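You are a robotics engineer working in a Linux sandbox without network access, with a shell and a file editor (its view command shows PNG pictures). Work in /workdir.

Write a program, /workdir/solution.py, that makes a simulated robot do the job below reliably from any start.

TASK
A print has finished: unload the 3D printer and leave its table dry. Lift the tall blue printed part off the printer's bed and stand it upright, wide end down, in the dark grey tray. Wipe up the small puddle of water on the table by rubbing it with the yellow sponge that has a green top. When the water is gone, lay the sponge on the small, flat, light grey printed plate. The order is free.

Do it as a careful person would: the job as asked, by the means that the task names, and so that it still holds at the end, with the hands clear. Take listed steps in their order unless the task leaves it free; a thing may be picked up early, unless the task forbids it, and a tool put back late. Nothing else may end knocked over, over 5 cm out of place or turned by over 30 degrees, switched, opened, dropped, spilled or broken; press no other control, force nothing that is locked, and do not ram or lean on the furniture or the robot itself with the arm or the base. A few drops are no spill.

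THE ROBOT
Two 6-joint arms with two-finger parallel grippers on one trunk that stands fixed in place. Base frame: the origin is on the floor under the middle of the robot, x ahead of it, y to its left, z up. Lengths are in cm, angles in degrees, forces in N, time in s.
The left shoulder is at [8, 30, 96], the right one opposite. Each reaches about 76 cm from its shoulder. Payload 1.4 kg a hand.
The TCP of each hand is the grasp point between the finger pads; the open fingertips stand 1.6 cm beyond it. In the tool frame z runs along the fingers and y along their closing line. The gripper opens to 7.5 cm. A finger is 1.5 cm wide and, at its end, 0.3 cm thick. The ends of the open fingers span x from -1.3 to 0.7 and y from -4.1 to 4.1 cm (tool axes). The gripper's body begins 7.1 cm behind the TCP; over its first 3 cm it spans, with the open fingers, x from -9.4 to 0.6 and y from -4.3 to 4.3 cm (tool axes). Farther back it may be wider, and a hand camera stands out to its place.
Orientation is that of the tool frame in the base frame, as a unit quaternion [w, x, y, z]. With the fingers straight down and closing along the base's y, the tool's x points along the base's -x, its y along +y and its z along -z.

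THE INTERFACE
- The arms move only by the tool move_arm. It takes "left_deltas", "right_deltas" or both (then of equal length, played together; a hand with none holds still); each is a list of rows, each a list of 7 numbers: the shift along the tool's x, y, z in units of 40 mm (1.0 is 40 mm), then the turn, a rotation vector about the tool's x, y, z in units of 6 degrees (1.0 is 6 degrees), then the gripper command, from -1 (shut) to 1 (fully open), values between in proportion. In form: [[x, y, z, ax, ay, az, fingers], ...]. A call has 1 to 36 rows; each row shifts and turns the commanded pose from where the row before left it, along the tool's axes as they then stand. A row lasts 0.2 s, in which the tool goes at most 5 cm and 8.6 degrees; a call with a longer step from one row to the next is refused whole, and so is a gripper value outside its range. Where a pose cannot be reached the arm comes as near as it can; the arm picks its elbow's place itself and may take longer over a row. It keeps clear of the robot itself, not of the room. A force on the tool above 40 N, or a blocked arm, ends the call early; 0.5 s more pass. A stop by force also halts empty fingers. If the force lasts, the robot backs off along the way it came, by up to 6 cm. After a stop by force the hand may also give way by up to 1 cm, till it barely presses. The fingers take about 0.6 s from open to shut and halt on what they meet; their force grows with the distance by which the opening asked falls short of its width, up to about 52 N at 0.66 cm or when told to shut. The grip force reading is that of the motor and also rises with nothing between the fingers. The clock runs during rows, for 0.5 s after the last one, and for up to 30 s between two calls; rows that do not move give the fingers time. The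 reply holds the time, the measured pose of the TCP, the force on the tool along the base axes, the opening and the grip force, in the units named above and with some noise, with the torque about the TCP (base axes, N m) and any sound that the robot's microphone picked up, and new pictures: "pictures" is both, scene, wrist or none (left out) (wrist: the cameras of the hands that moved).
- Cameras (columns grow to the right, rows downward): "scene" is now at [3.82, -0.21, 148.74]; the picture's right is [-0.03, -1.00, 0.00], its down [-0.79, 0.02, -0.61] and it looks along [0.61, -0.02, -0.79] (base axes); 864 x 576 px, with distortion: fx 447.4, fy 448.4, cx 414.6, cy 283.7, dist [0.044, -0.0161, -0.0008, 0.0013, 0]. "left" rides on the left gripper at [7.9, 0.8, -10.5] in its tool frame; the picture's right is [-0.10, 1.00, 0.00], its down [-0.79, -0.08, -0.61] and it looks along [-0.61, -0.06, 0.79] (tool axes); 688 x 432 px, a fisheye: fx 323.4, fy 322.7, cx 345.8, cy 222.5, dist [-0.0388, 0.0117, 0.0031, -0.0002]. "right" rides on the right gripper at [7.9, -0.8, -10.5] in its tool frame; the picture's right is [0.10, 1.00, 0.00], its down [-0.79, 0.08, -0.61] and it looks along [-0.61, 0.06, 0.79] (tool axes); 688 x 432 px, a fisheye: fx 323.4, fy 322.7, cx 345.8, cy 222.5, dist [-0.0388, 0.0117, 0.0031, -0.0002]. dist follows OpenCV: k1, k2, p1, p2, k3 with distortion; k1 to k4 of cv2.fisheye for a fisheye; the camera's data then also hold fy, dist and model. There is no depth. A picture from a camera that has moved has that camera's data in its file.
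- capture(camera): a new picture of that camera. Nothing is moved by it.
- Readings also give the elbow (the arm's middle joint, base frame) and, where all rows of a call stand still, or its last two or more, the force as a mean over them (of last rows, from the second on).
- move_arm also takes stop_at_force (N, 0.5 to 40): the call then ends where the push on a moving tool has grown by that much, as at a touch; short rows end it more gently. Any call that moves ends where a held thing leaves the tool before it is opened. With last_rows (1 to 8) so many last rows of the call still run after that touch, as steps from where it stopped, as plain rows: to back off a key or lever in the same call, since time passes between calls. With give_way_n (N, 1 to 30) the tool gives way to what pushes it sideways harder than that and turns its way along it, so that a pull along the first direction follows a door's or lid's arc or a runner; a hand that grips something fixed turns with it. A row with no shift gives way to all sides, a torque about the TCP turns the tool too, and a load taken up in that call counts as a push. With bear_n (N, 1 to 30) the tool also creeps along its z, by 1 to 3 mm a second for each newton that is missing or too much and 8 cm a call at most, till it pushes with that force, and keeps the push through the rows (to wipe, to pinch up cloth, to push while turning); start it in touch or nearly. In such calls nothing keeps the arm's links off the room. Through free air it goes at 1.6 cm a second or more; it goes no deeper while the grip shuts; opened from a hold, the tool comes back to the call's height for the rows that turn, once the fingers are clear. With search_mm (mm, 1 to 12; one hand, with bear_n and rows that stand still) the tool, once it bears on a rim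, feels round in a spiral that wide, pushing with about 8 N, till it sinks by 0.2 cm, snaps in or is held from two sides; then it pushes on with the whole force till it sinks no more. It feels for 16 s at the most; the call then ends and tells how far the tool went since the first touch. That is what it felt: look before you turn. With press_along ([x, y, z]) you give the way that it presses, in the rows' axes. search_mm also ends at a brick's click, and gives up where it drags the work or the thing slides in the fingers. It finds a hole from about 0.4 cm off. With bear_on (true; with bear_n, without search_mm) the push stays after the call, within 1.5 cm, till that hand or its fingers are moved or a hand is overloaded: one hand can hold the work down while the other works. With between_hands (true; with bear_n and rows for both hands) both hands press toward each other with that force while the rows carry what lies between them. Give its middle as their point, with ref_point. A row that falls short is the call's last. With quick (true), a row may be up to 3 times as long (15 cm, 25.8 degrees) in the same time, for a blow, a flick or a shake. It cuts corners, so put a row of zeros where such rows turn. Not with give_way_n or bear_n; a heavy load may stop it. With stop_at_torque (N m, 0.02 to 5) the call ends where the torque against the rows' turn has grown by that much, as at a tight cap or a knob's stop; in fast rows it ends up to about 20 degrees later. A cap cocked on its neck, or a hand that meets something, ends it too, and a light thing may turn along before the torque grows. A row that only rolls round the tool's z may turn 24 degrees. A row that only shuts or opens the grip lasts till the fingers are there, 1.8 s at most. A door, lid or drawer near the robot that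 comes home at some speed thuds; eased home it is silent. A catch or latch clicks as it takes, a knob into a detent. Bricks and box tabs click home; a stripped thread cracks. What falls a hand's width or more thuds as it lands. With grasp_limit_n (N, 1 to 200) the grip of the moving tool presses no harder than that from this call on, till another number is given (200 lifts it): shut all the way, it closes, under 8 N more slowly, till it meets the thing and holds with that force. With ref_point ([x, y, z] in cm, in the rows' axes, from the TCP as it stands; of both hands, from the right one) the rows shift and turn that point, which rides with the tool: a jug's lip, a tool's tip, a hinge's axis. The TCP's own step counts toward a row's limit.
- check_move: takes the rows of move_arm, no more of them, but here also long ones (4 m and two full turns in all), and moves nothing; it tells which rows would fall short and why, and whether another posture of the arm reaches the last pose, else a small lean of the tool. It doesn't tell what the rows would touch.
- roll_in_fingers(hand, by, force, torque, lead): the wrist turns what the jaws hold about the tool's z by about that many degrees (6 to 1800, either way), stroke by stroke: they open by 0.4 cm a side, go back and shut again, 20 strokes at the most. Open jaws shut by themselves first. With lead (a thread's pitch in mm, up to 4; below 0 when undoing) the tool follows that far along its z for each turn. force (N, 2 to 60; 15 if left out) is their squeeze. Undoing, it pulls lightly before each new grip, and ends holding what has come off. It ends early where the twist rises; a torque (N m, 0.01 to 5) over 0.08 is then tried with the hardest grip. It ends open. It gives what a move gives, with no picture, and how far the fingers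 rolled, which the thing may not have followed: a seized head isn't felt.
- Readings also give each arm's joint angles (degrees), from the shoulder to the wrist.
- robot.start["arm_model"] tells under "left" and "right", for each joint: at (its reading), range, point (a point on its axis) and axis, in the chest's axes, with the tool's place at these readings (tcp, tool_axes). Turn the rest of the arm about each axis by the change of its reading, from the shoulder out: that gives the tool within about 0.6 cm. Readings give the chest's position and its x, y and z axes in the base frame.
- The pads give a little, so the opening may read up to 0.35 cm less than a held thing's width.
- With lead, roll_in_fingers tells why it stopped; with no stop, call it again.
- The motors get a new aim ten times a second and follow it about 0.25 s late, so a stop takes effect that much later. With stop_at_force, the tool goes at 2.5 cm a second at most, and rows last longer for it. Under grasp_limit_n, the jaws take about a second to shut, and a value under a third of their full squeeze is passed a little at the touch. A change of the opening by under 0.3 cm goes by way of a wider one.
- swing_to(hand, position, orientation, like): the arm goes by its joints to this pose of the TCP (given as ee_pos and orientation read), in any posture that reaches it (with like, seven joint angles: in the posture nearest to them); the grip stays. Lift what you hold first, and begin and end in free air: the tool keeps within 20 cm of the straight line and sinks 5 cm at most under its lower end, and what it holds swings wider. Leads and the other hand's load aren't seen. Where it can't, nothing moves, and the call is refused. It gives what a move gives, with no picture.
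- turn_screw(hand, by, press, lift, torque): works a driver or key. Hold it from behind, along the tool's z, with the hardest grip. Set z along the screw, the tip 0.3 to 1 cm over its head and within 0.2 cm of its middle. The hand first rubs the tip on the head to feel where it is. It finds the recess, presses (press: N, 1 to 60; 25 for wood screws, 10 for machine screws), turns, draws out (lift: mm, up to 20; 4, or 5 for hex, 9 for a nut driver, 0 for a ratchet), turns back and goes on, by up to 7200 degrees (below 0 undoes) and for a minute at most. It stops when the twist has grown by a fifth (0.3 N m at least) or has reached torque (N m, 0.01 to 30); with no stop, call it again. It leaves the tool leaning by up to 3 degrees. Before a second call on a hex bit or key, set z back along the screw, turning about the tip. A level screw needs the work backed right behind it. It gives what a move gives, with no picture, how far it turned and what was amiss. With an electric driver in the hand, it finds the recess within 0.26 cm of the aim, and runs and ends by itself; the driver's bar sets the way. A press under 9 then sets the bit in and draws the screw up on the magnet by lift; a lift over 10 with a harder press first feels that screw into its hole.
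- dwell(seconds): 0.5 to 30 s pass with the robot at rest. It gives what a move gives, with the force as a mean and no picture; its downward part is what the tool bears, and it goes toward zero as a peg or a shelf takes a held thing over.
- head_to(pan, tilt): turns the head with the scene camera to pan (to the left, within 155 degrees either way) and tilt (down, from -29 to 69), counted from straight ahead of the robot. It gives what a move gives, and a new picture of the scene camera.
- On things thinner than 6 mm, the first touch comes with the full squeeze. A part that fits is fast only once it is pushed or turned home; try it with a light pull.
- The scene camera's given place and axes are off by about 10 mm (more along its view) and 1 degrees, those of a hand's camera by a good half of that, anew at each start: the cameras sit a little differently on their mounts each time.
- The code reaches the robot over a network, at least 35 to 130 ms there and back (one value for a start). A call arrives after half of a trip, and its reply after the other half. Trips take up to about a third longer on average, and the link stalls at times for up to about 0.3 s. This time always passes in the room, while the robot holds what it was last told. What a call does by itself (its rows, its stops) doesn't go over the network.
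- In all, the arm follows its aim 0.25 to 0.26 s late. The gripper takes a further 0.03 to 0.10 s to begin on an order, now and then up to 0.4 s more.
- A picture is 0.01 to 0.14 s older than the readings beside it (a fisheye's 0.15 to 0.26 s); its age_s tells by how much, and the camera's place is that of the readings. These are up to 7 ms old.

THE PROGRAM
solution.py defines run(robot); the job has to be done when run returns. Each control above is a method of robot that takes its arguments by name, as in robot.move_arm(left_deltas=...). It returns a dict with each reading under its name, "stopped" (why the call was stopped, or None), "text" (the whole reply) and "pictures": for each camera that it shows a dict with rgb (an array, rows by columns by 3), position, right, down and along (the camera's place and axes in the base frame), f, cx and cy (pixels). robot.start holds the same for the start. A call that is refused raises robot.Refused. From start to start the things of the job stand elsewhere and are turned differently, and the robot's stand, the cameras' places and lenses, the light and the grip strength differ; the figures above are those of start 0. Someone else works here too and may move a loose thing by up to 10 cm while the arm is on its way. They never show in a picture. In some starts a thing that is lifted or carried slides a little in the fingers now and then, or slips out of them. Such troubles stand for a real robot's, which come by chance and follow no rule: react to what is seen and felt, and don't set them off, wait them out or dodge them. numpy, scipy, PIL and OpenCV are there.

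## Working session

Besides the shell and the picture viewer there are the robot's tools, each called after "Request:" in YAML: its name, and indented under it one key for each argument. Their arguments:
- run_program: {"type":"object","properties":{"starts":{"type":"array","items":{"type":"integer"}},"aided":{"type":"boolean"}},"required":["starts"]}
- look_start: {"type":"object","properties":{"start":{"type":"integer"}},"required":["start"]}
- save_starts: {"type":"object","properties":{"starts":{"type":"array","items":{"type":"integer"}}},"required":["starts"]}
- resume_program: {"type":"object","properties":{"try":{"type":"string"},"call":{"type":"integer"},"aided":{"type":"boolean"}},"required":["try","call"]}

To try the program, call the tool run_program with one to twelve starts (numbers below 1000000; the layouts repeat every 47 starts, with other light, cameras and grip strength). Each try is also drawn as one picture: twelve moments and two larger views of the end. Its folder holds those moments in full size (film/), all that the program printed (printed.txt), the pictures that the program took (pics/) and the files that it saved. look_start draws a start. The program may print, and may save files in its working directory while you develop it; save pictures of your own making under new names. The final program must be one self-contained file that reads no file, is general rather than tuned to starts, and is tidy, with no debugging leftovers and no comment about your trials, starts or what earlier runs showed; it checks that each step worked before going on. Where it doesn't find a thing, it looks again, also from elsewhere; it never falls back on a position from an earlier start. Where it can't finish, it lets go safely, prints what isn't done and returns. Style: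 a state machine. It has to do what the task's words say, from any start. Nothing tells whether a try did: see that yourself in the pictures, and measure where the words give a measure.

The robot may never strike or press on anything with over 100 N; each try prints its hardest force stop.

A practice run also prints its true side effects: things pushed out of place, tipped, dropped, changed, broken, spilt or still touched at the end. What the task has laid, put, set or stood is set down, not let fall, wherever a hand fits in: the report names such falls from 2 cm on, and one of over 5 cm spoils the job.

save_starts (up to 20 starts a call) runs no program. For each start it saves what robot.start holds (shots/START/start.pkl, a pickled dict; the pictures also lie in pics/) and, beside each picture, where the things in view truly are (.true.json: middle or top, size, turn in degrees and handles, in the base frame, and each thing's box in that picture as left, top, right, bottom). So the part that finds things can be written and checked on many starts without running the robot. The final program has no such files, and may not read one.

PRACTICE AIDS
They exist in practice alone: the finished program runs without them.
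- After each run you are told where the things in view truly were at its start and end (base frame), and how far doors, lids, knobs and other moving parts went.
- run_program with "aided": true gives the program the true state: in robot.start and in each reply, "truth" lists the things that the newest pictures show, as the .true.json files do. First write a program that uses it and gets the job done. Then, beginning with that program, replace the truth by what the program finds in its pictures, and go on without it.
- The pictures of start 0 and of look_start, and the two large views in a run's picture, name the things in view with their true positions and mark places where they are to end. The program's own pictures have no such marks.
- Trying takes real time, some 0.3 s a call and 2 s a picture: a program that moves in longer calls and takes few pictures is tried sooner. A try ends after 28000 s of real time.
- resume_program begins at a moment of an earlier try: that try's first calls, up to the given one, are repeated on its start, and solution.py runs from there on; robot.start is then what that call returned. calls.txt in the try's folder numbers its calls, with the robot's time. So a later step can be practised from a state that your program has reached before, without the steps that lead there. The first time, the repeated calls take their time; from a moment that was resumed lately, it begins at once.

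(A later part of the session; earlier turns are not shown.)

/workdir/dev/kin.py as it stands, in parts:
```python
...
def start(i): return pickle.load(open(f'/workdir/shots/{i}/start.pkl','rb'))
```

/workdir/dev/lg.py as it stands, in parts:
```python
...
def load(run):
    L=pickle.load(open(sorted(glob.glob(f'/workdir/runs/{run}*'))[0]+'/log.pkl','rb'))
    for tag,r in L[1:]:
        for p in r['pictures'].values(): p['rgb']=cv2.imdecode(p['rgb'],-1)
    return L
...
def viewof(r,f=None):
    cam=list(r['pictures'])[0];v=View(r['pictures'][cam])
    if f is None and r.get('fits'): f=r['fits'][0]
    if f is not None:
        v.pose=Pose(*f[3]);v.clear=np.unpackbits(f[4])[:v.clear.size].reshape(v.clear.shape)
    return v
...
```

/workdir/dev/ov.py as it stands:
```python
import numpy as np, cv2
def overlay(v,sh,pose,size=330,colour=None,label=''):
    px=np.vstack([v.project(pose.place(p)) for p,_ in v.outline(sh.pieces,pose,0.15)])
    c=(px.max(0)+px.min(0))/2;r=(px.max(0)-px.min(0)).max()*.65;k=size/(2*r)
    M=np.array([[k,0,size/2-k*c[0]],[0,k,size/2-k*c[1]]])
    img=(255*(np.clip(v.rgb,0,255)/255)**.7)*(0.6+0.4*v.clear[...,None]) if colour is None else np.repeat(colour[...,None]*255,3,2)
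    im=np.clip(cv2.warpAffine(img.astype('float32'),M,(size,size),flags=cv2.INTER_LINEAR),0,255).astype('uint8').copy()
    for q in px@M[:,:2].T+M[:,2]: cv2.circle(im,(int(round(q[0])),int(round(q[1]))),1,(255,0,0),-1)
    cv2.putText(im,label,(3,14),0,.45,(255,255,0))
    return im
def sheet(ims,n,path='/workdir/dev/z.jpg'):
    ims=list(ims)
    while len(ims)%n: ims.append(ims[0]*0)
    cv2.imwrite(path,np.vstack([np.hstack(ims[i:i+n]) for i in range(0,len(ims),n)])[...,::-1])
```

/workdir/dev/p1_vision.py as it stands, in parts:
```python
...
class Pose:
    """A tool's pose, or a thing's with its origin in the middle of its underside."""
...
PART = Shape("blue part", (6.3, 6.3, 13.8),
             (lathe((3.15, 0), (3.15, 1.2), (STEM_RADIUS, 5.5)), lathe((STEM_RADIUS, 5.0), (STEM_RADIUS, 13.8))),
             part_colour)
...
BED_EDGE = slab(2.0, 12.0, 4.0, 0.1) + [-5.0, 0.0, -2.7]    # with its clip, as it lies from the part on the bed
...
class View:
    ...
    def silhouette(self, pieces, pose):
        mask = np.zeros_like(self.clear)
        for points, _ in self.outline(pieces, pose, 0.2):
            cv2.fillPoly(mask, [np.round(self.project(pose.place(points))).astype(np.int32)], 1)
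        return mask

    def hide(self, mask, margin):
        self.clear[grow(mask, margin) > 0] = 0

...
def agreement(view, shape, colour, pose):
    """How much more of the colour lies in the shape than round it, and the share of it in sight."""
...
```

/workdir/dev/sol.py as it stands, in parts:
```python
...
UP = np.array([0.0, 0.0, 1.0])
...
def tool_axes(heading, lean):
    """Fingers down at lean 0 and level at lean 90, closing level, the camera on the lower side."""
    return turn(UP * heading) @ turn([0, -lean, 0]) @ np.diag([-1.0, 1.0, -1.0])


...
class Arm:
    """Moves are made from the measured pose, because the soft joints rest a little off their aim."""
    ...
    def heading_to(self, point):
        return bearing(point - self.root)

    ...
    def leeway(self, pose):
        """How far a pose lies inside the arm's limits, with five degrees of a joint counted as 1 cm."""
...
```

View /workdir/dev/z.jpg

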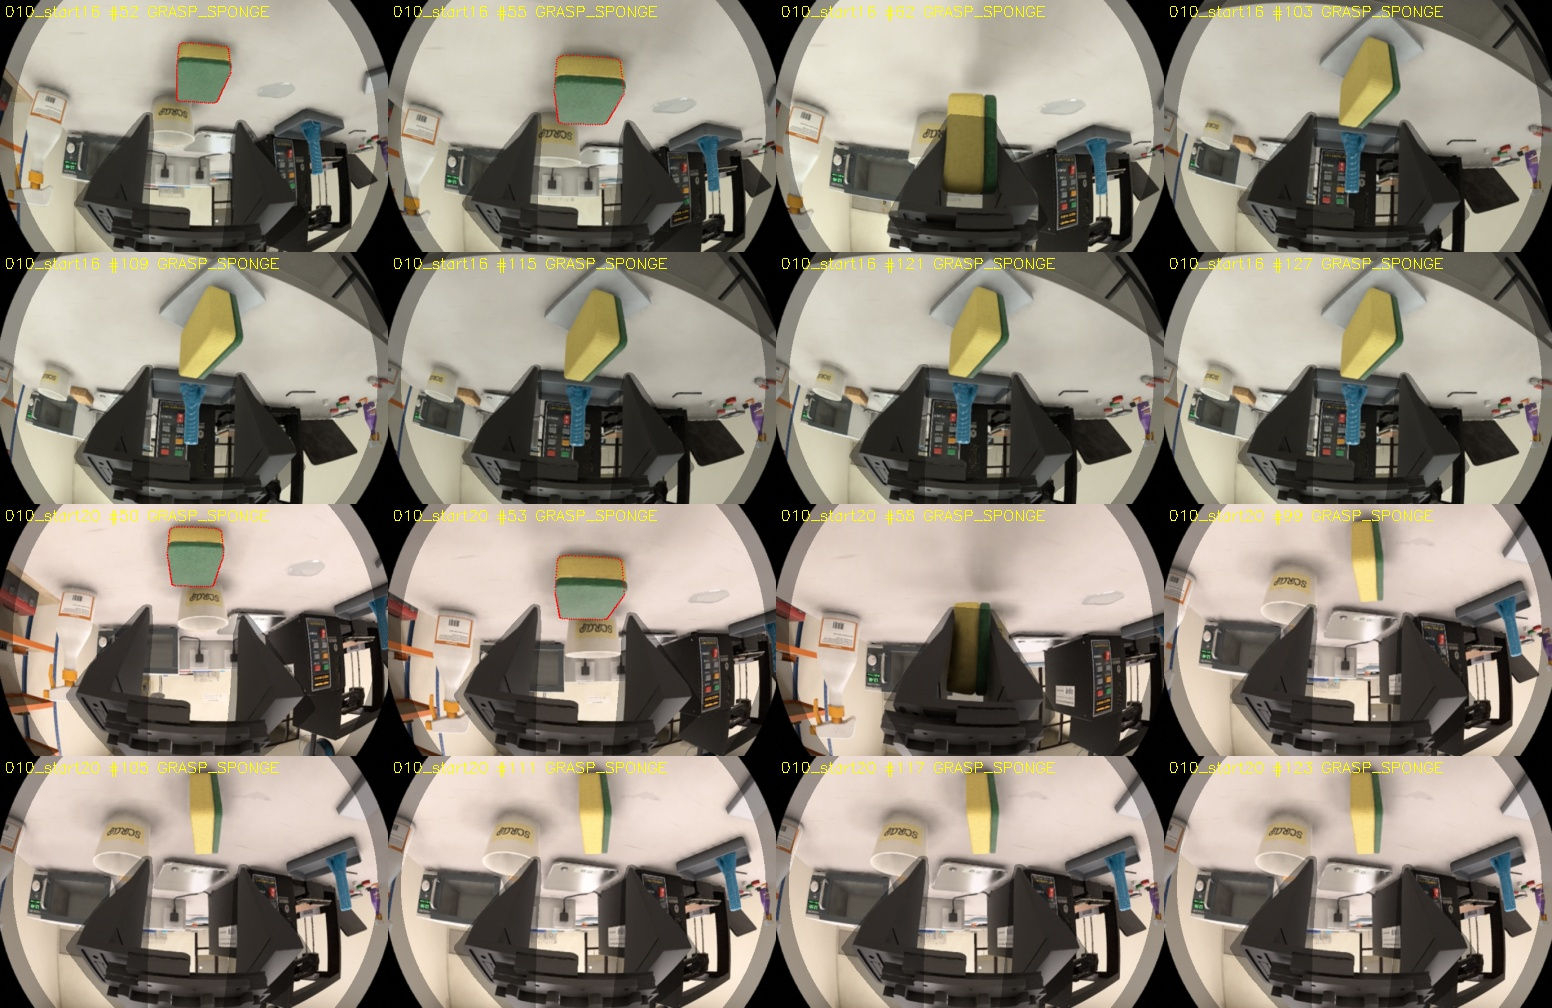

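```bash
cd /workdir/dev; for s in 15 25 22; do echo "--- $s"; awk '/== GRASP_PART/{c++} c==1' ../runs/010_start$s/trace.txt | awk '/== SURVEY|== SET_PART/{exit} 1' | tail -n +7 | cut -c1-190; done; for s in 19 24; do echo "--- $s"; grep -A7 "== SURVEY" ../runs/010_start$s/trace.txt | grep -E "blue part head|tray head" | cut -c1-150; done
```

```text
--- 15
  #15 t=24.0 l n=1 d=0.0 at=[ 67.65  23.72 112.17] hd=-6 lean=82.0 w=7.5 F=[-5.4, 0.3, -1.3] PIC 
    fit blue part hand: mid [ 75.72  23.79 107.13] yaw -0 tilt [ 2.8 -1.8] agr 0.91/1.00 truth [76.0, 23.9, 105.8] -90.0 0
  #16 t=26.7 l n=10 d=8.0 at=[ 75.74  23.41 112.08] hd=-5 lean=81.2 w=7.5 F=[-14.6, 1.8, -4.2]  
  #17 t=27.5 l n=1 d=0.7 at=[ 75.68  23.5  110.83] hd=-5 lean=79.2 w=7.5 F=[4.8, -0.7, 1.2]  
  #18 t=28.2 l n=1 d=0.6 at=[ 75.73  23.56 110.65] hd=-5 lean=79.3 w=7.5 F=[5.2, -0.7, 1.1]  
  #19 t=29.0 l n=1 d=0.8 at=[ 75.69  23.54 110.82] hd=-5 lean=79.4 w=7.5 F=[10.6, -1.9, 3.2]  
  #20 t=29.7 l n=1 d=0.0 at=[ 75.7   23.54 110.8 ] hd=-5 lean=79.4 w=7.5 F=[8.3, 0.0, 2.1] PIC 
    fit blue part hand: mid [ 75.82  24.4  106.99] yaw -0 tilt [ 2.7 -2. ] agr 0.93/1.00 truth [76.0, 23.9, 105.8] -90.0 0
  #21 t=32.4 l n=8 d=0.0 at=[ 75.69  23.67 110.87] hd=-5 lean=79.5 w=3.08 F=[1.1, -0.1, -0.2]  
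    held at [10.54  1.08  2.24] lean 77.7
== LIFT_PART
  #22 t=34.4 l n=7 d=5.4 at=[ 73.31  23.93 116.67] hd=-5 lean=80.3 w=0.0 F=[-2.9, -0.2, -1.0]  
LIFT_PART failed: the blue part is not in the hand
== RECOVER
  #23 t=36.1 l n=4 d=0.0 at=[ 73.58  23.9  115.7 ] hd=-5 lean=79.4 w=7.44 F=[2.0, -0.6, -0.9]  
  #24 t=38.1 l n=7 d=11.0 at=[ 62.68  24.83 116.43] hd=-5 lean=80.0 w=7.44 F=[7.4, -0.4, 3.9]  
  #25 t=40.8 l n=11 d=32.1 at=[ 34.12  33.04 103.18] hd=0 lean=41.0 w=7.44 F=[4.4, 1.4, 4.0]  
--- 25
  #15 t=23.5 l n=1 d=0.5 at=[ 67.69  32.99 112.15] hd=3 lean=80.9 w=7.51 F=[-9.7, -0.5, -3.5]  
  #16 t=24.2 l n=1 d=0.0 at=[ 67.69  33.06 112.18] hd=3 lean=80.9 w=7.51 F=[-5.7, -0.5, -2.9] PIC 
    fit blue part hand: mid [ 75.87  33.61 107.21] yaw 0 tilt [-1.2 -2.1] agr 0.93/1.00 truth [76.0, 33.9, 105.8] -90.0 0
  #17 t=27.1 l n=11 d=8.1 at=[ 75.85  33.62 111.52] hd=3 lean=80.2 w=7.51 F=[-14.5, -1.2, -5.0]  
  #18 t=27.9 l n=1 d=0.0 at=[ 75.85  33.66 111.24] hd=3 lean=79.8 w=7.51 F=[-10.1, -0.4, -3.9] PIC 
    fit blue part hand: mid [ 75.85  34.07 106.94] yaw 0 tilt [-1.3 -1. ] agr 0.95/1.00 truth [76.0, 33.9, 105.8] -90.0 0
  #19 t=30.6 l n=8 d=0.0 at=[ 75.81  33.68 111.46] hd=3 lean=79.6 w=3.06 F=[-0.2, 0.1, 0.9]  
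    held at [11.19  0.28  2.23] lean 78.6
== LIFT_PART
  #20 t=32.8 l n=7 d=5.4 at=[ 73.85  33.52 114.4 ] hd=3 lean=77.6 w=3.03 F=[4.3, -0.1, -1.2]  
  #21 t=33.6 l n=1 d=0.0 at=[ 73.84  33.55 114.98] hd=3 lean=78.4 w=3.03 F=[1.5, 0.0, 0.8] PIC 
    fit blue part hand: mid [ 74.09  33.37 108.46] yaw -0 tilt [-1. -4.] agr 0.96/0.75 truth [73.4, 33.3, 106.6] -90.0 2
  #22 t=35.0 l n=3 d=2.3 at=[ 72.27  33.46 114.65] hd=3 lean=75.7 w=2.18 F=[14.2, -0.1, 3.1]  
  #23 t=36.1 l n=1 d=0.0 at=[ 72.19  33.41 117.11] hd=3 lean=79.2 w=0.0 F=[-3.1, 0.8, -0.9] PIC stopped in row 1 (left hand): the held thing left the tool; the commanded pose is now the meas
LIFT_PART failed: the left arm stopped: stopped in row 1 (left hand): the held thing left the tool; the commanded pose is now the measured one
== RECOVER
  #24 t=37.9 l n=4 d=0.0 at=[ 72.2   33.38 117.13] hd=3 lean=79.2 w=7.51 F=[0.5, -0.1, 0.1]  
  #25 t=39.9 l n=7 d=11.0 at=[ 61.34  32.89 116.78] hd=3 lean=78.5 w=7.51 F=[6.7, 0.8, 3.0]  
  #26 t=42.4 l n=10 d=30.0 at=[ 34.22  33.06 102.97] hd=0 lean=41.2 w=7.51 F=[3.1, -0.5, 1.4]  
--- 22
  #14 t=24.2 l n=13 d=9.9 at=[ 69.93  19.91 106.31] hd=-9 lean=81.4 w=7.5 F=[-7.7, 0.8, -1.0]  
  #15 t=25.2 l n=2 d=1.0 at=[ 69.94  20.   105.81] hd=-9 lean=80.6 w=7.5 F=[-2.7, 0.7, 1.1]  
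  #16 t=26.0 l n=1 d=0.5 at=[ 69.95  19.99 105.38] hd=-9 lean=80.0 w=7.5 F=[-0.7, 0.1, 1.7]  
  #17 t=26.9 l n=1 d=0.0 at=[ 69.95  19.99 105.37] hd=-9 lean=80.0 w=7.5 F=[-0.1, 0.1, 1.0] PIC 
    fit blue part hand: mid [ 77.72  18.93 101.92] yaw 0 tilt [2.  5.5] agr 0.90/1.00 truth [76.0, 18.9, 105.8] -90.0 0
  #18 t=29.9 l n=11 d=8.0 at=[ 77.73  18.84 104.72] hd=-9 lean=79.7 w=7.5 F=[-4.2, -0.4, -0.8]  
  #19 t=30.9 l n=2 d=1.5 at=[ 78.04  18.89 106.36] hd=-9 lean=83.0 w=7.5 F=[8.4, -1.3, 1.6]  
  #20 t=31.7 l n=1 d=0.0 at=[ 78.06  18.88 106.27] hd=-9 lean=82.9 w=7.5 F=[7.9, -0.9, 1.4] PIC 
    fit blue part hand: mid [ 78.59  18.84 103.13] yaw 0 tilt [2.4 6.8] agr 0.93/1.00 truth [76.0, 18.9, 105.8] -90.0 0
  #21 t=33.2 l n=3 d=1.4 at=[ 78.64  18.78 107.52] hd=-9 lean=86.6 w=7.5 F=[-6.7, 1.1, -0.1]  
  #22 t=34.0 l n=1 d=0.0 at=[ 78.64  18.75 107.55] hd=-9 lean=86.6 w=7.5 F=[2.0, -0.3, 0.6] PIC 
    fit blue part hand: mid [ 78.79  18.79 103.18] yaw 0 tilt [2.5 6.8] agr 0.93/1.00 truth [76.0, 18.9, 105.8] -90.0 0
  #23 t=36.8 l n=8 d=0.0 at=[ 78.62  18.7  107.53] hd=-9 lean=86.8 w=3.07 F=[0.3, -0.1, 0.2]  
    held at [11.22  0.29 -0.07] lean 93.9
== LIFT_PART
  #24 t=38.8 l n=7 d=5.1 at=[ 78.1   18.86 110.8 ] hd=-9 lean=88.9 w=3.07 F=[11.5, -1.9, 1.1]  
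  #25 t=39.7 l n=1 d=0.0 at=[ 78.1   18.85 110.76] hd=-9 lean=88.9 w=3.07 F=[7.0, -0.4, 0.5] PIC 
    fit blue part hand: mid [ 78.29  18.83 106.38] yaw -0 tilt [1.4 2.8] agr 0.94/0.71 truth [75.5, 19.0, 108.9] -90.0 2
  #26 t=42.5 l n=8 d=14.0 at=[ 63.64  21.06 108.37] hd=-9 lean=86.9 w=3.07 F=[-7.5, 0.8, -3.4]  stopped in row 8 (left hand): the arm was blocked; the commanded pose is now the measured one
LIFT_PART failed: the left arm stopped: stopped in row 8 (left hand): the arm was blocked; the commanded pose is now the measured one
== RECOVER
--- 19
    fit blue part head: mid [ 83.24  28.88 105.8 ] yaw 0 tilt [0. 0.] agr 0.80/1.00 truth [81.0, 28.9, 105.8] -90.0 0
    fit tray head: mid [63.03  9.7  91.4 ] yaw 105 tilt [-0.  0.] agr 0.90/1.00 truth [61.4, 9.7, 91.4] 106.0 0
    fit blue part head: mid [60.1   8.64 96.9 ] yaw 0 tilt [ 0. -0.] agr 0.85/1.00 truth [60.9, 9.7, 97.3] -107.0 0
    fit tray head: NONE of 0 truth [61.4, 9.7, 91.4] 106.0 0
    fit blue part head: mid [60.48  8.92 96.9 ] yaw 0 tilt [ 0. -0.] agr 0.88/1.00 truth [60.9, 9.7, 97.3] -107.0 0
    fit tray head: NONE of 0 truth [61.4, 9.7, 91.4] 106.0 0
--- 24
    fit blue part head: mid [ 77.59  24.94 105.8 ] yaw -0 tilt [ 0. -0.] agr 0.79/1.00 truth [81.0, 23.9, 105.8] -90.0 0
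    fit tray head: mid [62.36 -2.75 91.4 ] yaw -180 tilt [0. 0.] agr 0.86/1.00 truth [63.5, -4.2, 91.4] -1.0 0
    fit blue part head: mid [59.05 -4.42 96.9 ] yaw 0 tilt [-0.  0.] agr 0.86/1.00 truth [59.3, -3.1, 97.3] -148.0 0
    fit tray head: mid [63.38 -5.75 91.4 ] yaw 179 tilt [0. 0.] agr 0.87/0.64 truth [63.5, -4.2, 91.4] -1.0 0
    fit blue part head: mid [58.8 -3.9 96.9] yaw 0 tilt [ 0. -0.] agr 0.88/1.00 truth [59.3, -3.1, 97.3] -148.0 0
    fit tray head: NONE of 0 truth [63.5, -4.2, 91.4] -1.0 0
```

```bash
cd /workdir/dev; for s in 15 25; do grep -E "blue part head" ../runs/010_start$s/trace.txt | head -2 | cut -c1-150;  awk '/== LIFT_PART/{c++} c==2' ../runs/010_start$s/trace.txt | head -12 | cut -c1-190; done; cat > z.py <<'E'
from lg import *
for run,ks in(('010_start15',(21,22,23)),('010_start25',(19,20,21,22,23,24))):
    L=load(run)
    for k in ks:
        r=L[k][1];t=[t for t in r.get('truth') or [] if t['name'].startswith('blue')]
        print(run,k,r['left_gripper_force'],r['left_width'],r['left_wrist_torque'],[(a['centre'],a.get('tilt')) for a in t],[l for l in r['text'].split('\n') if 'sound' in l or 'hear' in l or 'mic' in l])
print(L[23][1]['text'][:1500])
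E
python3 z.py; python3 lg.py 0.6 010_start25:18,21,23 010_start15:20 010_start19:SURVEY
```

```text
    fit blue part head: mid [ 72.99  23.72 105.8 ] yaw 0 tilt [-0.  0.] agr 0.74/1.00 truth [76.0, 23.9, 105.8] -90.0 0
    fit blue part head: mid [ 71.43  22.97 105.8 ] yaw 0 tilt [0. 0.] agr 0.76/1.00 truth [75.1, 23.3, 105.9] -83.0 4
== LIFT_PART
  #40 t=66.1 l n=7 d=5.4 at=[ 72.98  23.29 114.15] hd=-6 lean=75.7 w=3.08 F=[0.6, 0.3, -2.6]  
  #41 t=66.8 l n=1 d=0.0 at=[ 72.98  23.32 114.2 ] hd=-6 lean=75.7 w=3.08 F=[3.7, 0.3, -1.0] PIC 
    fit blue part hand: mid [ 72.89  23.25 110.09] yaw -0 tilt [-0.2  4.1] agr 0.89/0.69 truth [72.5, 22.9, 108.5] -84.0 6
  #42 t=69.1 l n=8 d=14.0 at=[ 59.06  24.71 114.79] hd=-6 lean=76.2 w=3.08 F=[7.9, -1.1, 2.9]  
    held at [10.79 -0.13  2.17] lean 79.7
== SET_PART
  #43 t=69.8 l n=1 d=0.0 at=[ 58.96  24.71 114.45] hd=-6 lean=75.8 w=3.08 F=[4.0, -1.5, 1.7] PIC 
    fit blue part hand: mid [ 58.79  24.64 110.27] yaw -0 tilt [0.  4.8] agr 0.96/0.70 truth [59.2, 24.4, 109.4] -84.0 6
  #44 t=71.0 head_to {'pan': 0, 'tilt': 47}
    fit foot of the blue part head: mid [ 56.9   24.11 102.78] yaw -0 tilt [0.  4.8] agr 0.90/0.64 truth [59.2, 24.4, 109.4] -84.0 6
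    fit tray head: mid [59.6  11.07 91.4 ] yaw 108 tilt [-0.  0.] agr 0.88/1.00 truth [60.1, 10.6, 91.4] -72.0 0
    fit blue part head: mid [ 77.04  34.69 105.8 ] yaw -0 tilt [-0. -0.] agr 0.84/1.00 truth [76.0, 33.9, 105.8] -90.0 0
    fit blue part head: mid [ 74.35  34.24 105.8 ] yaw -0 tilt [0. 0.] agr 0.84/1.00 truth [73.3, 33.3, 106.0] -92.0 5
== LIFT_PART
  #42 t=68.0 l n=7 d=5.4 at=[ 71.78  33.19 111.96] hd=3 lean=69.2 w=3.09 F=[3.2, 0.1, -3.0]  
  #43 t=68.8 l n=1 d=0.0 at=[ 71.84  33.2  112.4 ] hd=3 lean=70.0 w=3.09 F=[4.0, -0.3, -2.8] PIC 
    fit blue part hand: mid [ 71.5   33.18 108.31] yaw -0 tilt [-0.   8.1] agr 0.96/0.68 truth [71.0, 33.0, 106.6] -93.0 10
  #44 t=70.1 l n=3 d=2.3 at=[ 69.67  33.12 115.27] hd=3 lean=71.4 w=3.09 F=[11.1, 0.2, 5.6]  
  #45 t=70.9 l n=1 d=0.0 at=[ 69.72  33.13 114.91] hd=3 lean=70.9 w=3.09 F=[9.7, 0.4, 4.5] PIC 
    fit blue part hand: mid [ 69.44  33.12 110.78] yaw -0 tilt [0.  8.2] agr 0.97/0.68 truth [69.6, 33.0, 109.6] -93.0 9
  #46 t=73.2 l n=8 d=14.0 at=[ 55.8   32.47 114.74] hd=3 lean=71.5 w=3.06 F=[4.9, -0.6, 2.4]  
    held at [10.77  0.07  2.38] lean 79.2
== SET_PART
  #47 t=73.9 l n=1 d=0.0 at=[ 55.8   32.46 114.73] hd=3 lean=71.4 w=3.06 F=[4.6, 0.5, 1.9] PIC 
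    fit blue part hand: mid [ 55.52  32.42 110.6 ] yaw -0 tilt [-0.4 10. ] agr 0.96/0.69 truth [55.8, 32.4, 109.7] -94.0 8
010_start15 21 60.1 3.08 [-0.02, -0.16, -0.04] [([76.0, 23.1, 105.9], 2)] []
010_start15 22 44.2 0.0 [0.02, -0.07, 0.04] [([75.1, 23.3, 105.9], 4)] []
010_start15 23 0.1 7.44 [0.01, 0.09, 0.04] [([75.1, 23.3, 105.9], 4)] []
010_start25 19 60.3 3.06 [0.01, 0.04, 0.01] [([75.9, 33.4, 105.8], 1)] []
010_start25 20 59.7 3.03 [-0.07, 0.17, 0.03] [([73.4, 33.3, 106.6], 2)] []
010_start25 21 59.9 3.03 [0.03, 0.0, -0.02] [([73.4, 33.3, 106.6], 2)] []
010_start25 22 0.1 2.18 [0.02, 0.12, 0.05] [([73.1, 33.2, 106.1], 7)] []
010_start25 23 45.1 0.0 [0.0, -0.04, 0.0] [([73.3, 33.3, 106.0], 5)] []
010_start25 24 0.1 7.51 [0.0, -0.02, -0.02] [([73.3, 33.3, 106.0], 5)] []
time: 36.1
left_ee_pos: [72.19, 33.41, 117.11]
left_orientation: [0.637, -0.021, 0.77, 0.014]
left_wrist_force: [-3.1, 0.8, -0.9]
left_mean force: [7.66, 0.17, 3.53]
left_wrist_torque: [0.0, -0.04, 0.0]
left_width: 0.0
left_gripper_force: 45.1
left_joint angles: [-3.0, 46.5, 0.0, 29.5, 24.7, 89.7, 0.3]
left_elbow: [27.11, 31.1, 114.19]
right_ee_pos: [21.29, -55.98, 102.88]
right_orientation: [0.151, 0.488, 0.856, -0.083]
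right_wrist_force: [0.2, 0.3, 0.9]
right_mean force: [-1.05, 2.17, -1.48]
right_wrist_torque: [0.0, 0.0, -0.01]
right_width: 7.51
right_gripper_force: 0.0
right_joint angles: [-59.7, -1.4, 0.0, 94.6, 67.0, 89.5, -0.3]
right_elbow: [6.69, -31.2, 122.39]
left joints allow a turn about the tool's z of: [110.0, -110.0]
chest position: [-0.01, -0.0, 96.0]
chest axes: [[1.0, 0.0, 0.0], [0.0, 1.0, 0.0], [0.0, 0.0, 1.0]]
head pan, tilt: [0.0, 47.1]
stopped in row 1 (left hand): the held thing left the tool; the commanded pose is now the measured one
```

View /workdir/dev/z.jpg

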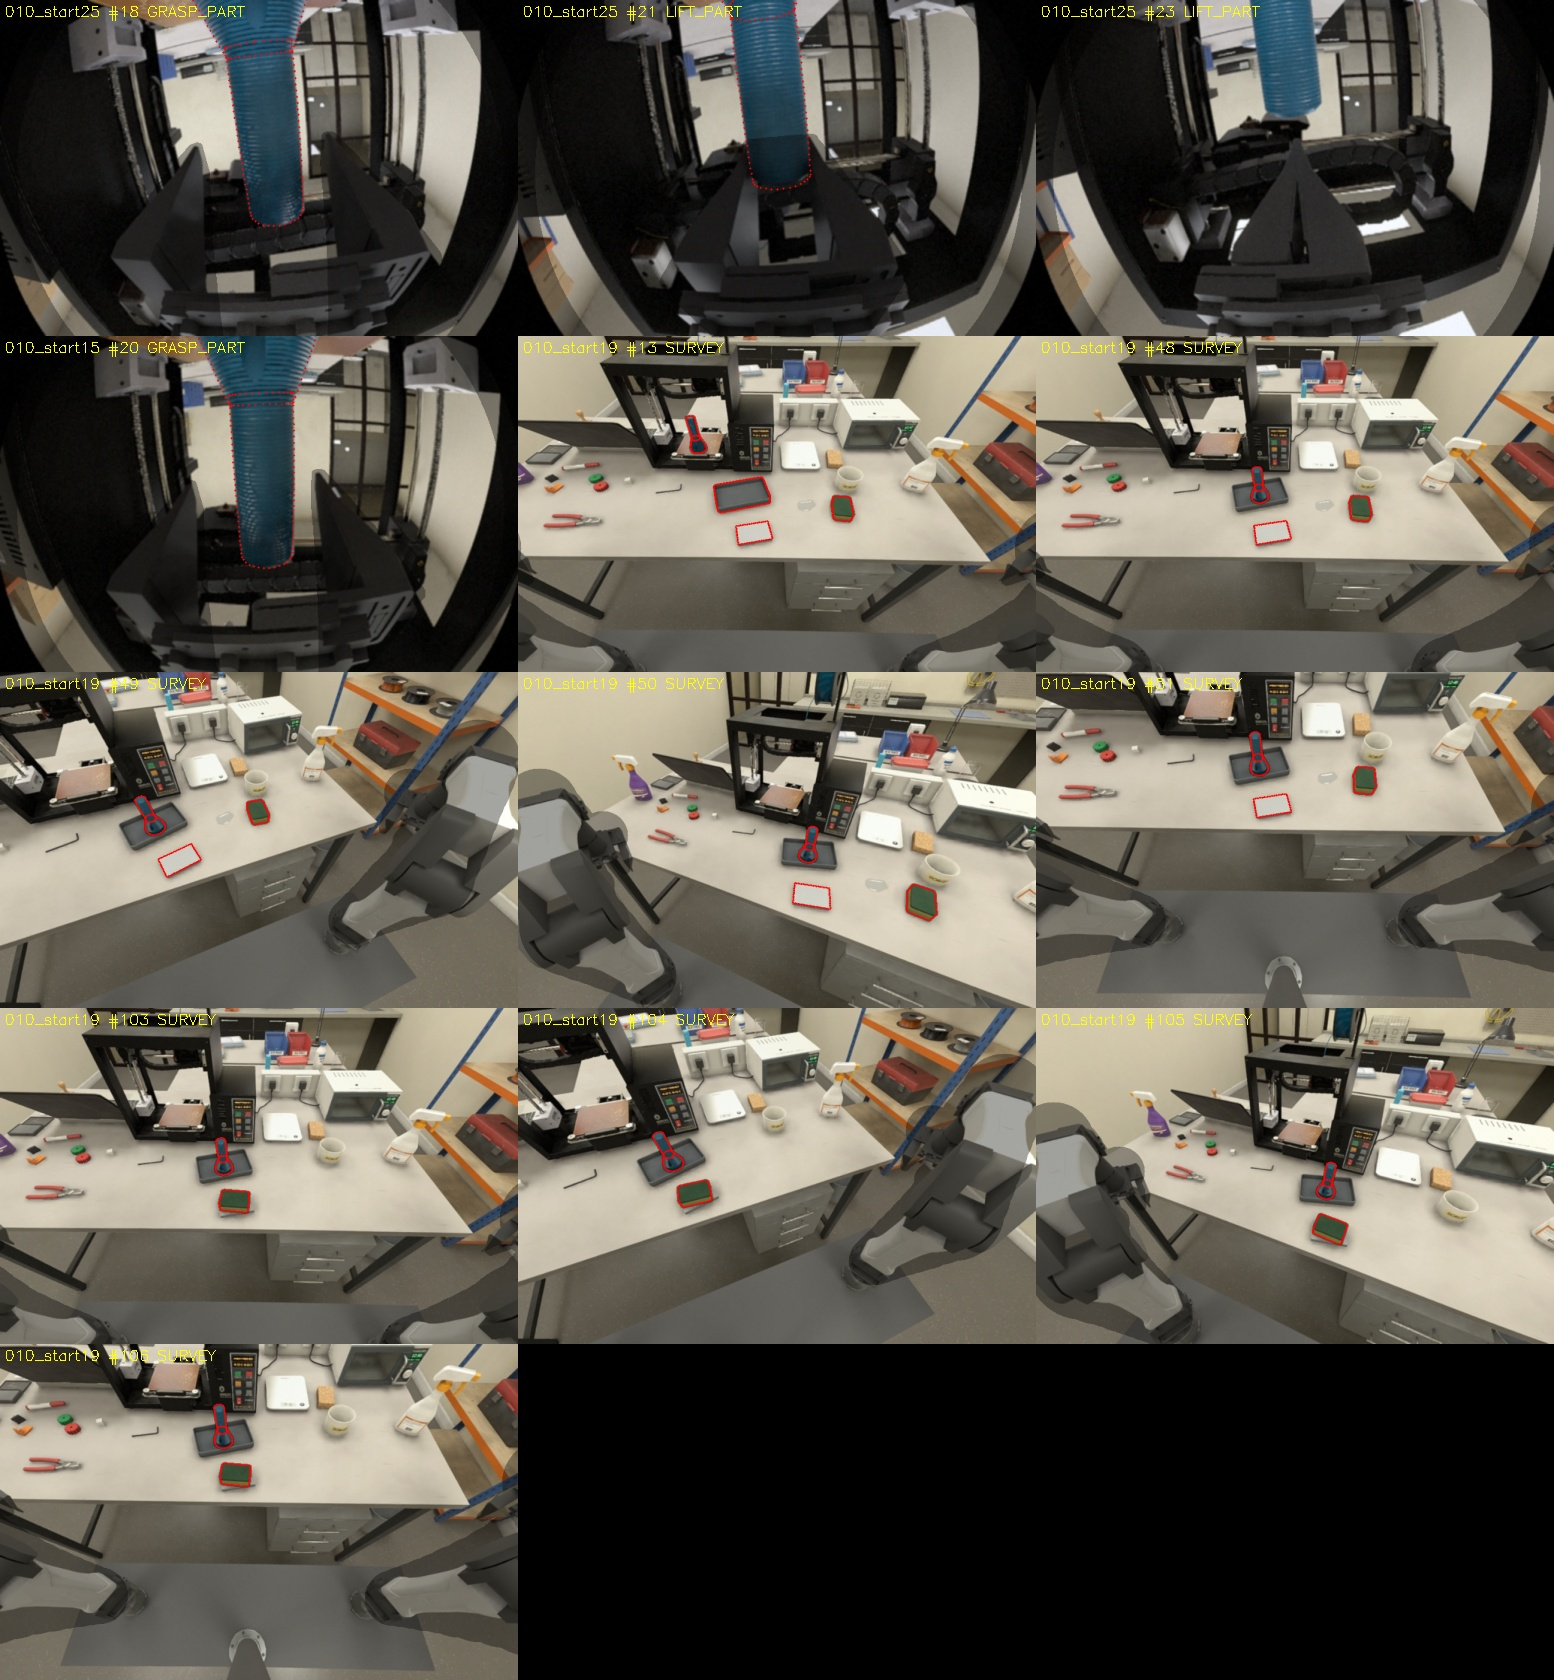

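```bash
cd /workdir/dev; cat t7.py; cat > z.py <<'E'
from lg import *
for run in('009_start4','010_start4'):
  L=load(run);prev=None
  for k,(t,r) in enumerate(L):
    if t=='GRASP_PART' and r.get('fits'):
        f=r['fits'][0]
        v=viewof(r,f)
        exp=Pose(*f[5][0])
        if f[2] is None:
            v.hide(v.silhouette([BED_EDGE],exp),3)
            c=PART.colour(v)
            st=lambda p:c[(v.silhouette(PART.pieces[1:],p)*v.clear)>0].mean()
            print(run,k,np.round(agreement(v,PART,c,exp),2),np.round(agreement(v,PART,c,prev),2),st(exp),st(prev))
        else: prev=Pose(*f[2])
E
python3 z.py; grep -B1 -A12 "== LIFT_PART" ../runs/010_start4/trace.txt | cut -c1-180
```

```text
from sol import *
from kin import Kin,start,truth
from t1 import ids,tyaw
import time,sys
np.set_printoptions(precision=2,suppress=True,linewidth=200)
class R: pass
r=R();r.start=start(0)
L,A=Arm(r,'left'),Arm(r,'right')
for i in ids:
    T=truth(i);g=lambda n,z:Pose.upright(at_height(T[n]['centre'],z),tyaw(T[n]) if n!='blue printed part' else 0)
    th={PART:g('blue printed part',98.9),TRAY:g('finished parts tray',90),SPONGE:g('sponge',90),PLATE:g('grey printed plate',90)}
    t0=time.time()
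    grip=plan_part_grip(L,th[PART]);held=grip.inverse()@th[PART]
    L.pose=grip;lf=plan_lift(L,5)
    sd=plan_set_down(L,held,th);pp=sd@held;cam=sd.place(HAND_CAMERA)
    edges=np.vstack([pose.place(shape.edges()) for shape,pose in th.items() if shape is not PART]);gap=min(np.linalg.norm(edges-cam,axis=1).min(),cam[2]-90)-1.9
    W=at_height(th[PART].at+[-23,-45.5,0],90)
    sg=plan_sponge_grip(A,th[SPONGE],[th[PLATE].at,W+2*towards(A.heading_to(W))]);hs=sg.inverse()@th[SPONGE]
    ln=lean_of(hs.axes[:,2]);hs=Pose(hs.at*[1,0,1],tool_axes(0,ln).T)
    ly=plan_lay(A,hs,th[PLATE],pp);hd=lambda p:bearing(p.axes[:,1])-90
    lo=plan_lookouts(A,ly,pp)
    print(f"{i:2d} lean {lean_of(grip.axes[2]):.0f} sh {flat_distance(grip.at,th[PART].at):.1f} lw {L.leeway(grip):.1f} lift {flat_distance(lf.at,grip.at):.1f}/{lean_of(lf.axes[2])-lean_of(grip.axes[2]):.0f} | set {th[TRAY].local(pp.at)[:2].round(1)} tw {wrap(hd(sd)-L.heading_to(pp.at)):3.0f} tip {pp.tilt:2.0f} gap {gap:.1f} lw {L.leeway(sd):.1f} | sp lean {ln:.0f} roll {np.degrees(np.arcsin(sg.axes[2,1])):3.0f} rel {wrap(hd(sg)-A.heading_to(sg.at)):3.0f} lw {A.leeway(sg):.1f} {A.leeway(sg.shifted(-12*sg.axes[:,2])):.1f} | lay skew {wrap(hd(ly)-th[PLATE].yaw,180):3.0f} lw {A.leeway(ly):.1f} look {[round(float(A.freedom(p,pp)),1) for p in lo]} {time.time()-t0:.1f}s")
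009_start4 21 [0.45 0.47] [0.46 0.44] 0.5117967 0.52520615
009_start4 35 [0.5  0.56] [0.53 0.52] 0.6296506 0.6631745
009_start4 50 [0.49 0.39] [0.48 0.36] 0.53372383 0.5358865
009_start4 64 [0.45 0.75] [0.54 0.72] 0.73512375 0.75960153
009_start4 81 [0.43 0.6 ] [0.48 0.58] 0.6461764 0.6885454
009_start4 98 [0.39 0.83] [0.48 0.8 ] 0.7259543 0.7556188
010_start4 20 [0.46 0.42] [0.47 0.39] 0.5128295 0.53047204
010_start4 36 [0.43 0.65] [0.47 0.62] 0.6632369 0.69784254
010_start4 52 [0.47 0.44] [0.5  0.42] 0.55894864 0.59216493
010_start4 69 [0.64 0.24] [0.72 0.22] 0.69700634 0.73053557
    held at [ 9.82 -0.53 -2.44] lean 109.5
== LIFT_PART
  #71 t=122.7 l n=7 d=5.3 at=[ 81.03  23.71 112.75] hd=-5 lean=107.4 w=3.07 F=[1.3, -0.7, -2.3]  
  #72 t=123.5 l n=1 d=0.0 at=[ 81.21  23.71 110.41] hd=-5 lean=102.8 w=3.07 F=[-10.9, 0.7, -4.6] PIC 
    fit blue part hand: mid [ 82.46  23.5  108.32] yaw -1 tilt [-0.6 -5.4] agr 0.90/0.81 truth [79.6, 23.9, 107.7] -92.0 6
  #73 t=125.8 l n=8 d=14.0 at=[ 67.25  24.93 109.63] hd=-5 lean=101.8 w=3.07 F=[1.8, -1.3, -3.0]  
    held at [ 9.16 -0.11 -0.13] lean 97.4
== SET_PART
  #74 t=126.6 l n=1 d=0.0 at=[ 67.11  24.96 108.81] hd=-5 lean=100.8 w=3.07 F=[-2.5, 0.3, -3.4] PIC 
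    fit blue part hand: mid [ 68.29  24.8  106.57] yaw -1 tilt [-0.  -1.8] agr 0.93/0.81 truth [66.1, 25.0, 107.6] -92.0 5
  #75 t=127.8 head_to {'pan': 0, 'tilt': 47}
    fit foot of the blue part head: NONE of 1 truth [66.5, 25.0, 109.1] -92.0 7
    fit tray head: mid [64.31  0.81 91.4 ] yaw 116 tilt [-0.  0.] agr 0.89/1.00 truth [63.4, 1.9, 91.4] -63.0 0
  #76 t=129.3 l n=3 d=3.6 at=[ 67.37  24.94 107.87] hd=-5 lean=103.4 w=3.07 F=[-2.0, 0.5, 1.2]  
```

```bash
cd /workdir/dev; cat > z.py <<'E'
from sol import *
from kin import start
class R: pass
r=R();r.start=start(0)
L=Arm(r,'left')
for x,z in((76,110.1),(76,111.5),(78.5,107.5),(81,110.1),(81,111.5),(83,107.5)):
    print('x',x,'z',z)
    for lean in (75,80,85,90,95,100,105):
        p=np.array([x,24,z]);ax=tool_axes(L.heading_to(p),lean)
        print('  ',lean,[round(float(L.leeway(Pose(p+UP*d,ax))),1) for d in (0,2,3.5,5)])
E
python3 z.py | paste - - - - - - - - | sed 's/   */ /g'
```

```text
x 76 z 110.1	 75 [-0.7, -1.7, -2.5, -3.3]	 80 [0.9, -0.0, -0.8, -1.5]	 85 [2.4, 1.5, 0.8, 0.1]	 90 [3.6, 2.8, 2.2, 1.5]	 95 [4.7, 3.9, 3.3, 2.7]	 100 [5.5, 4.8, 4.3, 3.7]	 105 [6.0, 5.4, 5.0, 4.4]
x 76 z 111.5	 75 [-1.4, -2.4, -3.2, -4.0]	 80 [0.3, -0.7, -1.5, -2.3]	 85 [1.8, 0.8, 0.1, -0.6]	 90 [3.1, 2.2, 1.5, 0.8]	 95 [4.2, 3.4, 2.8, 2.1]	 100 [5.0, 4.3, 3.7, 3.1]	 105 [5.6, 5.0, 4.5, 3.9]
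x 78.5 z 107.5	 75 [-1.8, -2.7, -3.4, -4.1]	 80 [-0.3, -1.1, -1.7, -2.4]	 85 [1.1, 0.3, -0.3, -0.9]	 90 [2.2, 1.5, 1.0, 0.4]	 95 [3.1, 2.5, 2.0, 1.5]	 100 [3.8, 3.3, 2.8, 2.3]	 105 [4.2, 3.8, 3.4, 3.0]
x 81 z 110.1	 75 [-5.2, -6.1, -6.8, -7.5]	 80 [-3.6, -4.5, -5.1, -5.8]	 85 [-2.2, -3.0, -3.6, -4.3]	 90 [-1.0, -1.7, -2.3, -3.0]	 95 [-0.0, -0.7, -1.2, -1.8]	 100 [0.7, 0.1, -0.4, -0.9]	 105 [1.2, 0.7, 0.2, -0.2]
x 81 z 111.5	 75 [-5.8, -6.7, -7.5, -8.2]	 80 [-4.2, -5.1, -5.8, -6.5]	 85 [-2.8, -3.6, -4.3, -5.0]	 90 [-1.5, -2.3, -2.9, -3.6]	 95 [-0.5, -1.2, -1.8, -2.4]	 100 [0.3, -0.3, -0.9, -1.4]	 105 [0.8, 0.3, -0.2, -0.7]
x 83 z 107.5	 75 [-5.9, -6.7, -7.4, -8.0]	 80 [-4.5, -5.2, -5.8, -6.4]	 85 [-3.1, -3.8, -4.4, -5.0]	 90 [-2.0, -2.7, -3.2, -3.7]	 95 [-1.2, -1.7, -2.2, -2.7]	 100 [-0.6, -1.0, -1.4, -1.9]	 105 [-0.2, -0.6, -1.0, -1.3]
```

```bash
cd /workdir/dev; for d in ../runs/009* ../runs/010*; do echo -n "$(basename $d) "; awk '/== GRASP_SPONGE/{c=1} /== SURVEY/{c=0} c' $d/trace.txt | grep -oE " r n=.* w=[0-9.]+|fit sponge hand: .*" | sed -E 's/.* w=/w/; s/fit sponge hand: .*(agr [0-9.]+|NONE).*/[\1]/; s/agr //' | grep -v "w7\." | uniq | tr '\n' ' ' | cut -c1-200; echo; done
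```

```text
009_start10 [0.95] [0.94] w3.23 w3.07 [0.87] w3.07 [0.87] w3.07 [0.87] w3.07 [0.85] w3.07 [0.87] w3.07 w4.16 

009_start12 [0.96] [0.95] w3.38 w3.12 [0.88] w3.12 [0.85] w3.12 [0.86] w3.12 [0.87] w3.12 w4.22 

009_start13 [0.95] [0.92] w3.52 w3.2 [0.88] w3.2 [0.88] w3.2 w3.21 w3.22 w3.2 [0.88] w3.2 [0.88] w3.2 w3.21 w3.22 w4.19 

009_start14 [0.97] w3.08 w2.75 [0.84] w2.75 [0.85] w2.75 [0.86] w2.75 [0.84] w2.75 w3.85 

009_start3 [0.96] w3.07 w2.91 [0.84] w2.91 [0.85] w2.91 w2.94 w2.91 [0.85] w2.91 [0.85] w2.91 w2.94 w4.03 

009_start4 [0.96] [0.97] w3.29 w2.95 [0.88] w2.95 [0.88] w2.95 w2.97 w2.98 w2.97 w2.95 w2.97 [0.88] w2.95 [0.87] w2.95 w2.97 w2.98 w3.95 

009_start8 [0.96] w3.06 w2.72 [0.82] w2.72 [0.87] w2.73 w2.74 w2.73 [0.87] w2.72 [0.87] w2.72 w2.73 w2.74 w2.75 w3.85 

009_start9 [0.97] [0.96] w3.07 w2.62 [0.86] w2.62 [0.85] w2.62 w2.64 w2.62 w1.3 [0.60] w0.77 [0.96] w3.17 w2.88 [0.84] w2.88 [0.83] w2.88 [0.87] w2.88 w4.22 

010_start15 [0.97] [0.96] w2.66 w2.9 w2.54 [NONE] w2.54 [NONE] w2.54 [NONE] w2.54 [NONE] w2.54 w3.54 

010_start16 [0.94] [0.91] w2.62 [NONE] w2.62 [NONE] w2.62 [NONE] w2.62 [NONE] w2.62 w3.6 [NONE] 

010_start17 [0.97] [0.95] w4.14 w4.12 [0.88] w4.12 [0.86] w4.12 w4.14 w3.88 w3.86 [0.82] w3.86 [0.86] w3.86 w3.88 w4.96 

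010_start19 [0.96] [0.94] w3.8 w3.49 [0.90] w3.49 [0.88] w3.49 w3.51 w3.49 w3.51 w3.49 [0.89] w3.49 [0.89] w3.49 w4.6 

010_start20 [0.91] [0.85] w2.52 [NONE] w2.52 [NONE] w2.52 w2.23 [NONE] w2.23 w3.26 [NONE] 

010_start21 [0.97] [0.96] w4.1 w3.84 [0.91] w3.84 [0.91] w3.84 w3.86 w3.84 [0.91] w3.84 [0.90] w3.84 w4.92 

010_start22 [0.97] [0.96] w3.97 [0.91] w3.97 [0.91] w3.97 [0.91] w3.97 [0.91] w3.97 w3.98 w5.06 

010_start23 [0.97] [0.96] w3.92 w3.64 [0.90] w3.64 [0.90] w3.64 [0.90] w3.64 [0.90] w3.64 w4.65 

010_start24 [0.96] [0.95] w4.03 w3.78 [0.90] w3.78 [0.90] w3.78 [0.91] w3.78 [0.90] w3.78 w4.98 

010_start25 [0.97] [0.96] w3.94 w3.6 w3.4 [0.90] w3.4 [0.89] w3.4 [0.89] w3.4 [0.89] w3.4 w4.49 

010_start26 [0.96] w3.87 w3.54 [0.90] w3.54 [0.90] w3.54 w3.55 w3.54 [0.89] w3.54 [0.90] w3.54 w4.63 

010_start4 [0.97] w3.98 w3.65 [0.89] w3.65 [0.90] w3.65 [0.90] w3.65 [0.90] w3.65 w3.67 w4.63 
```

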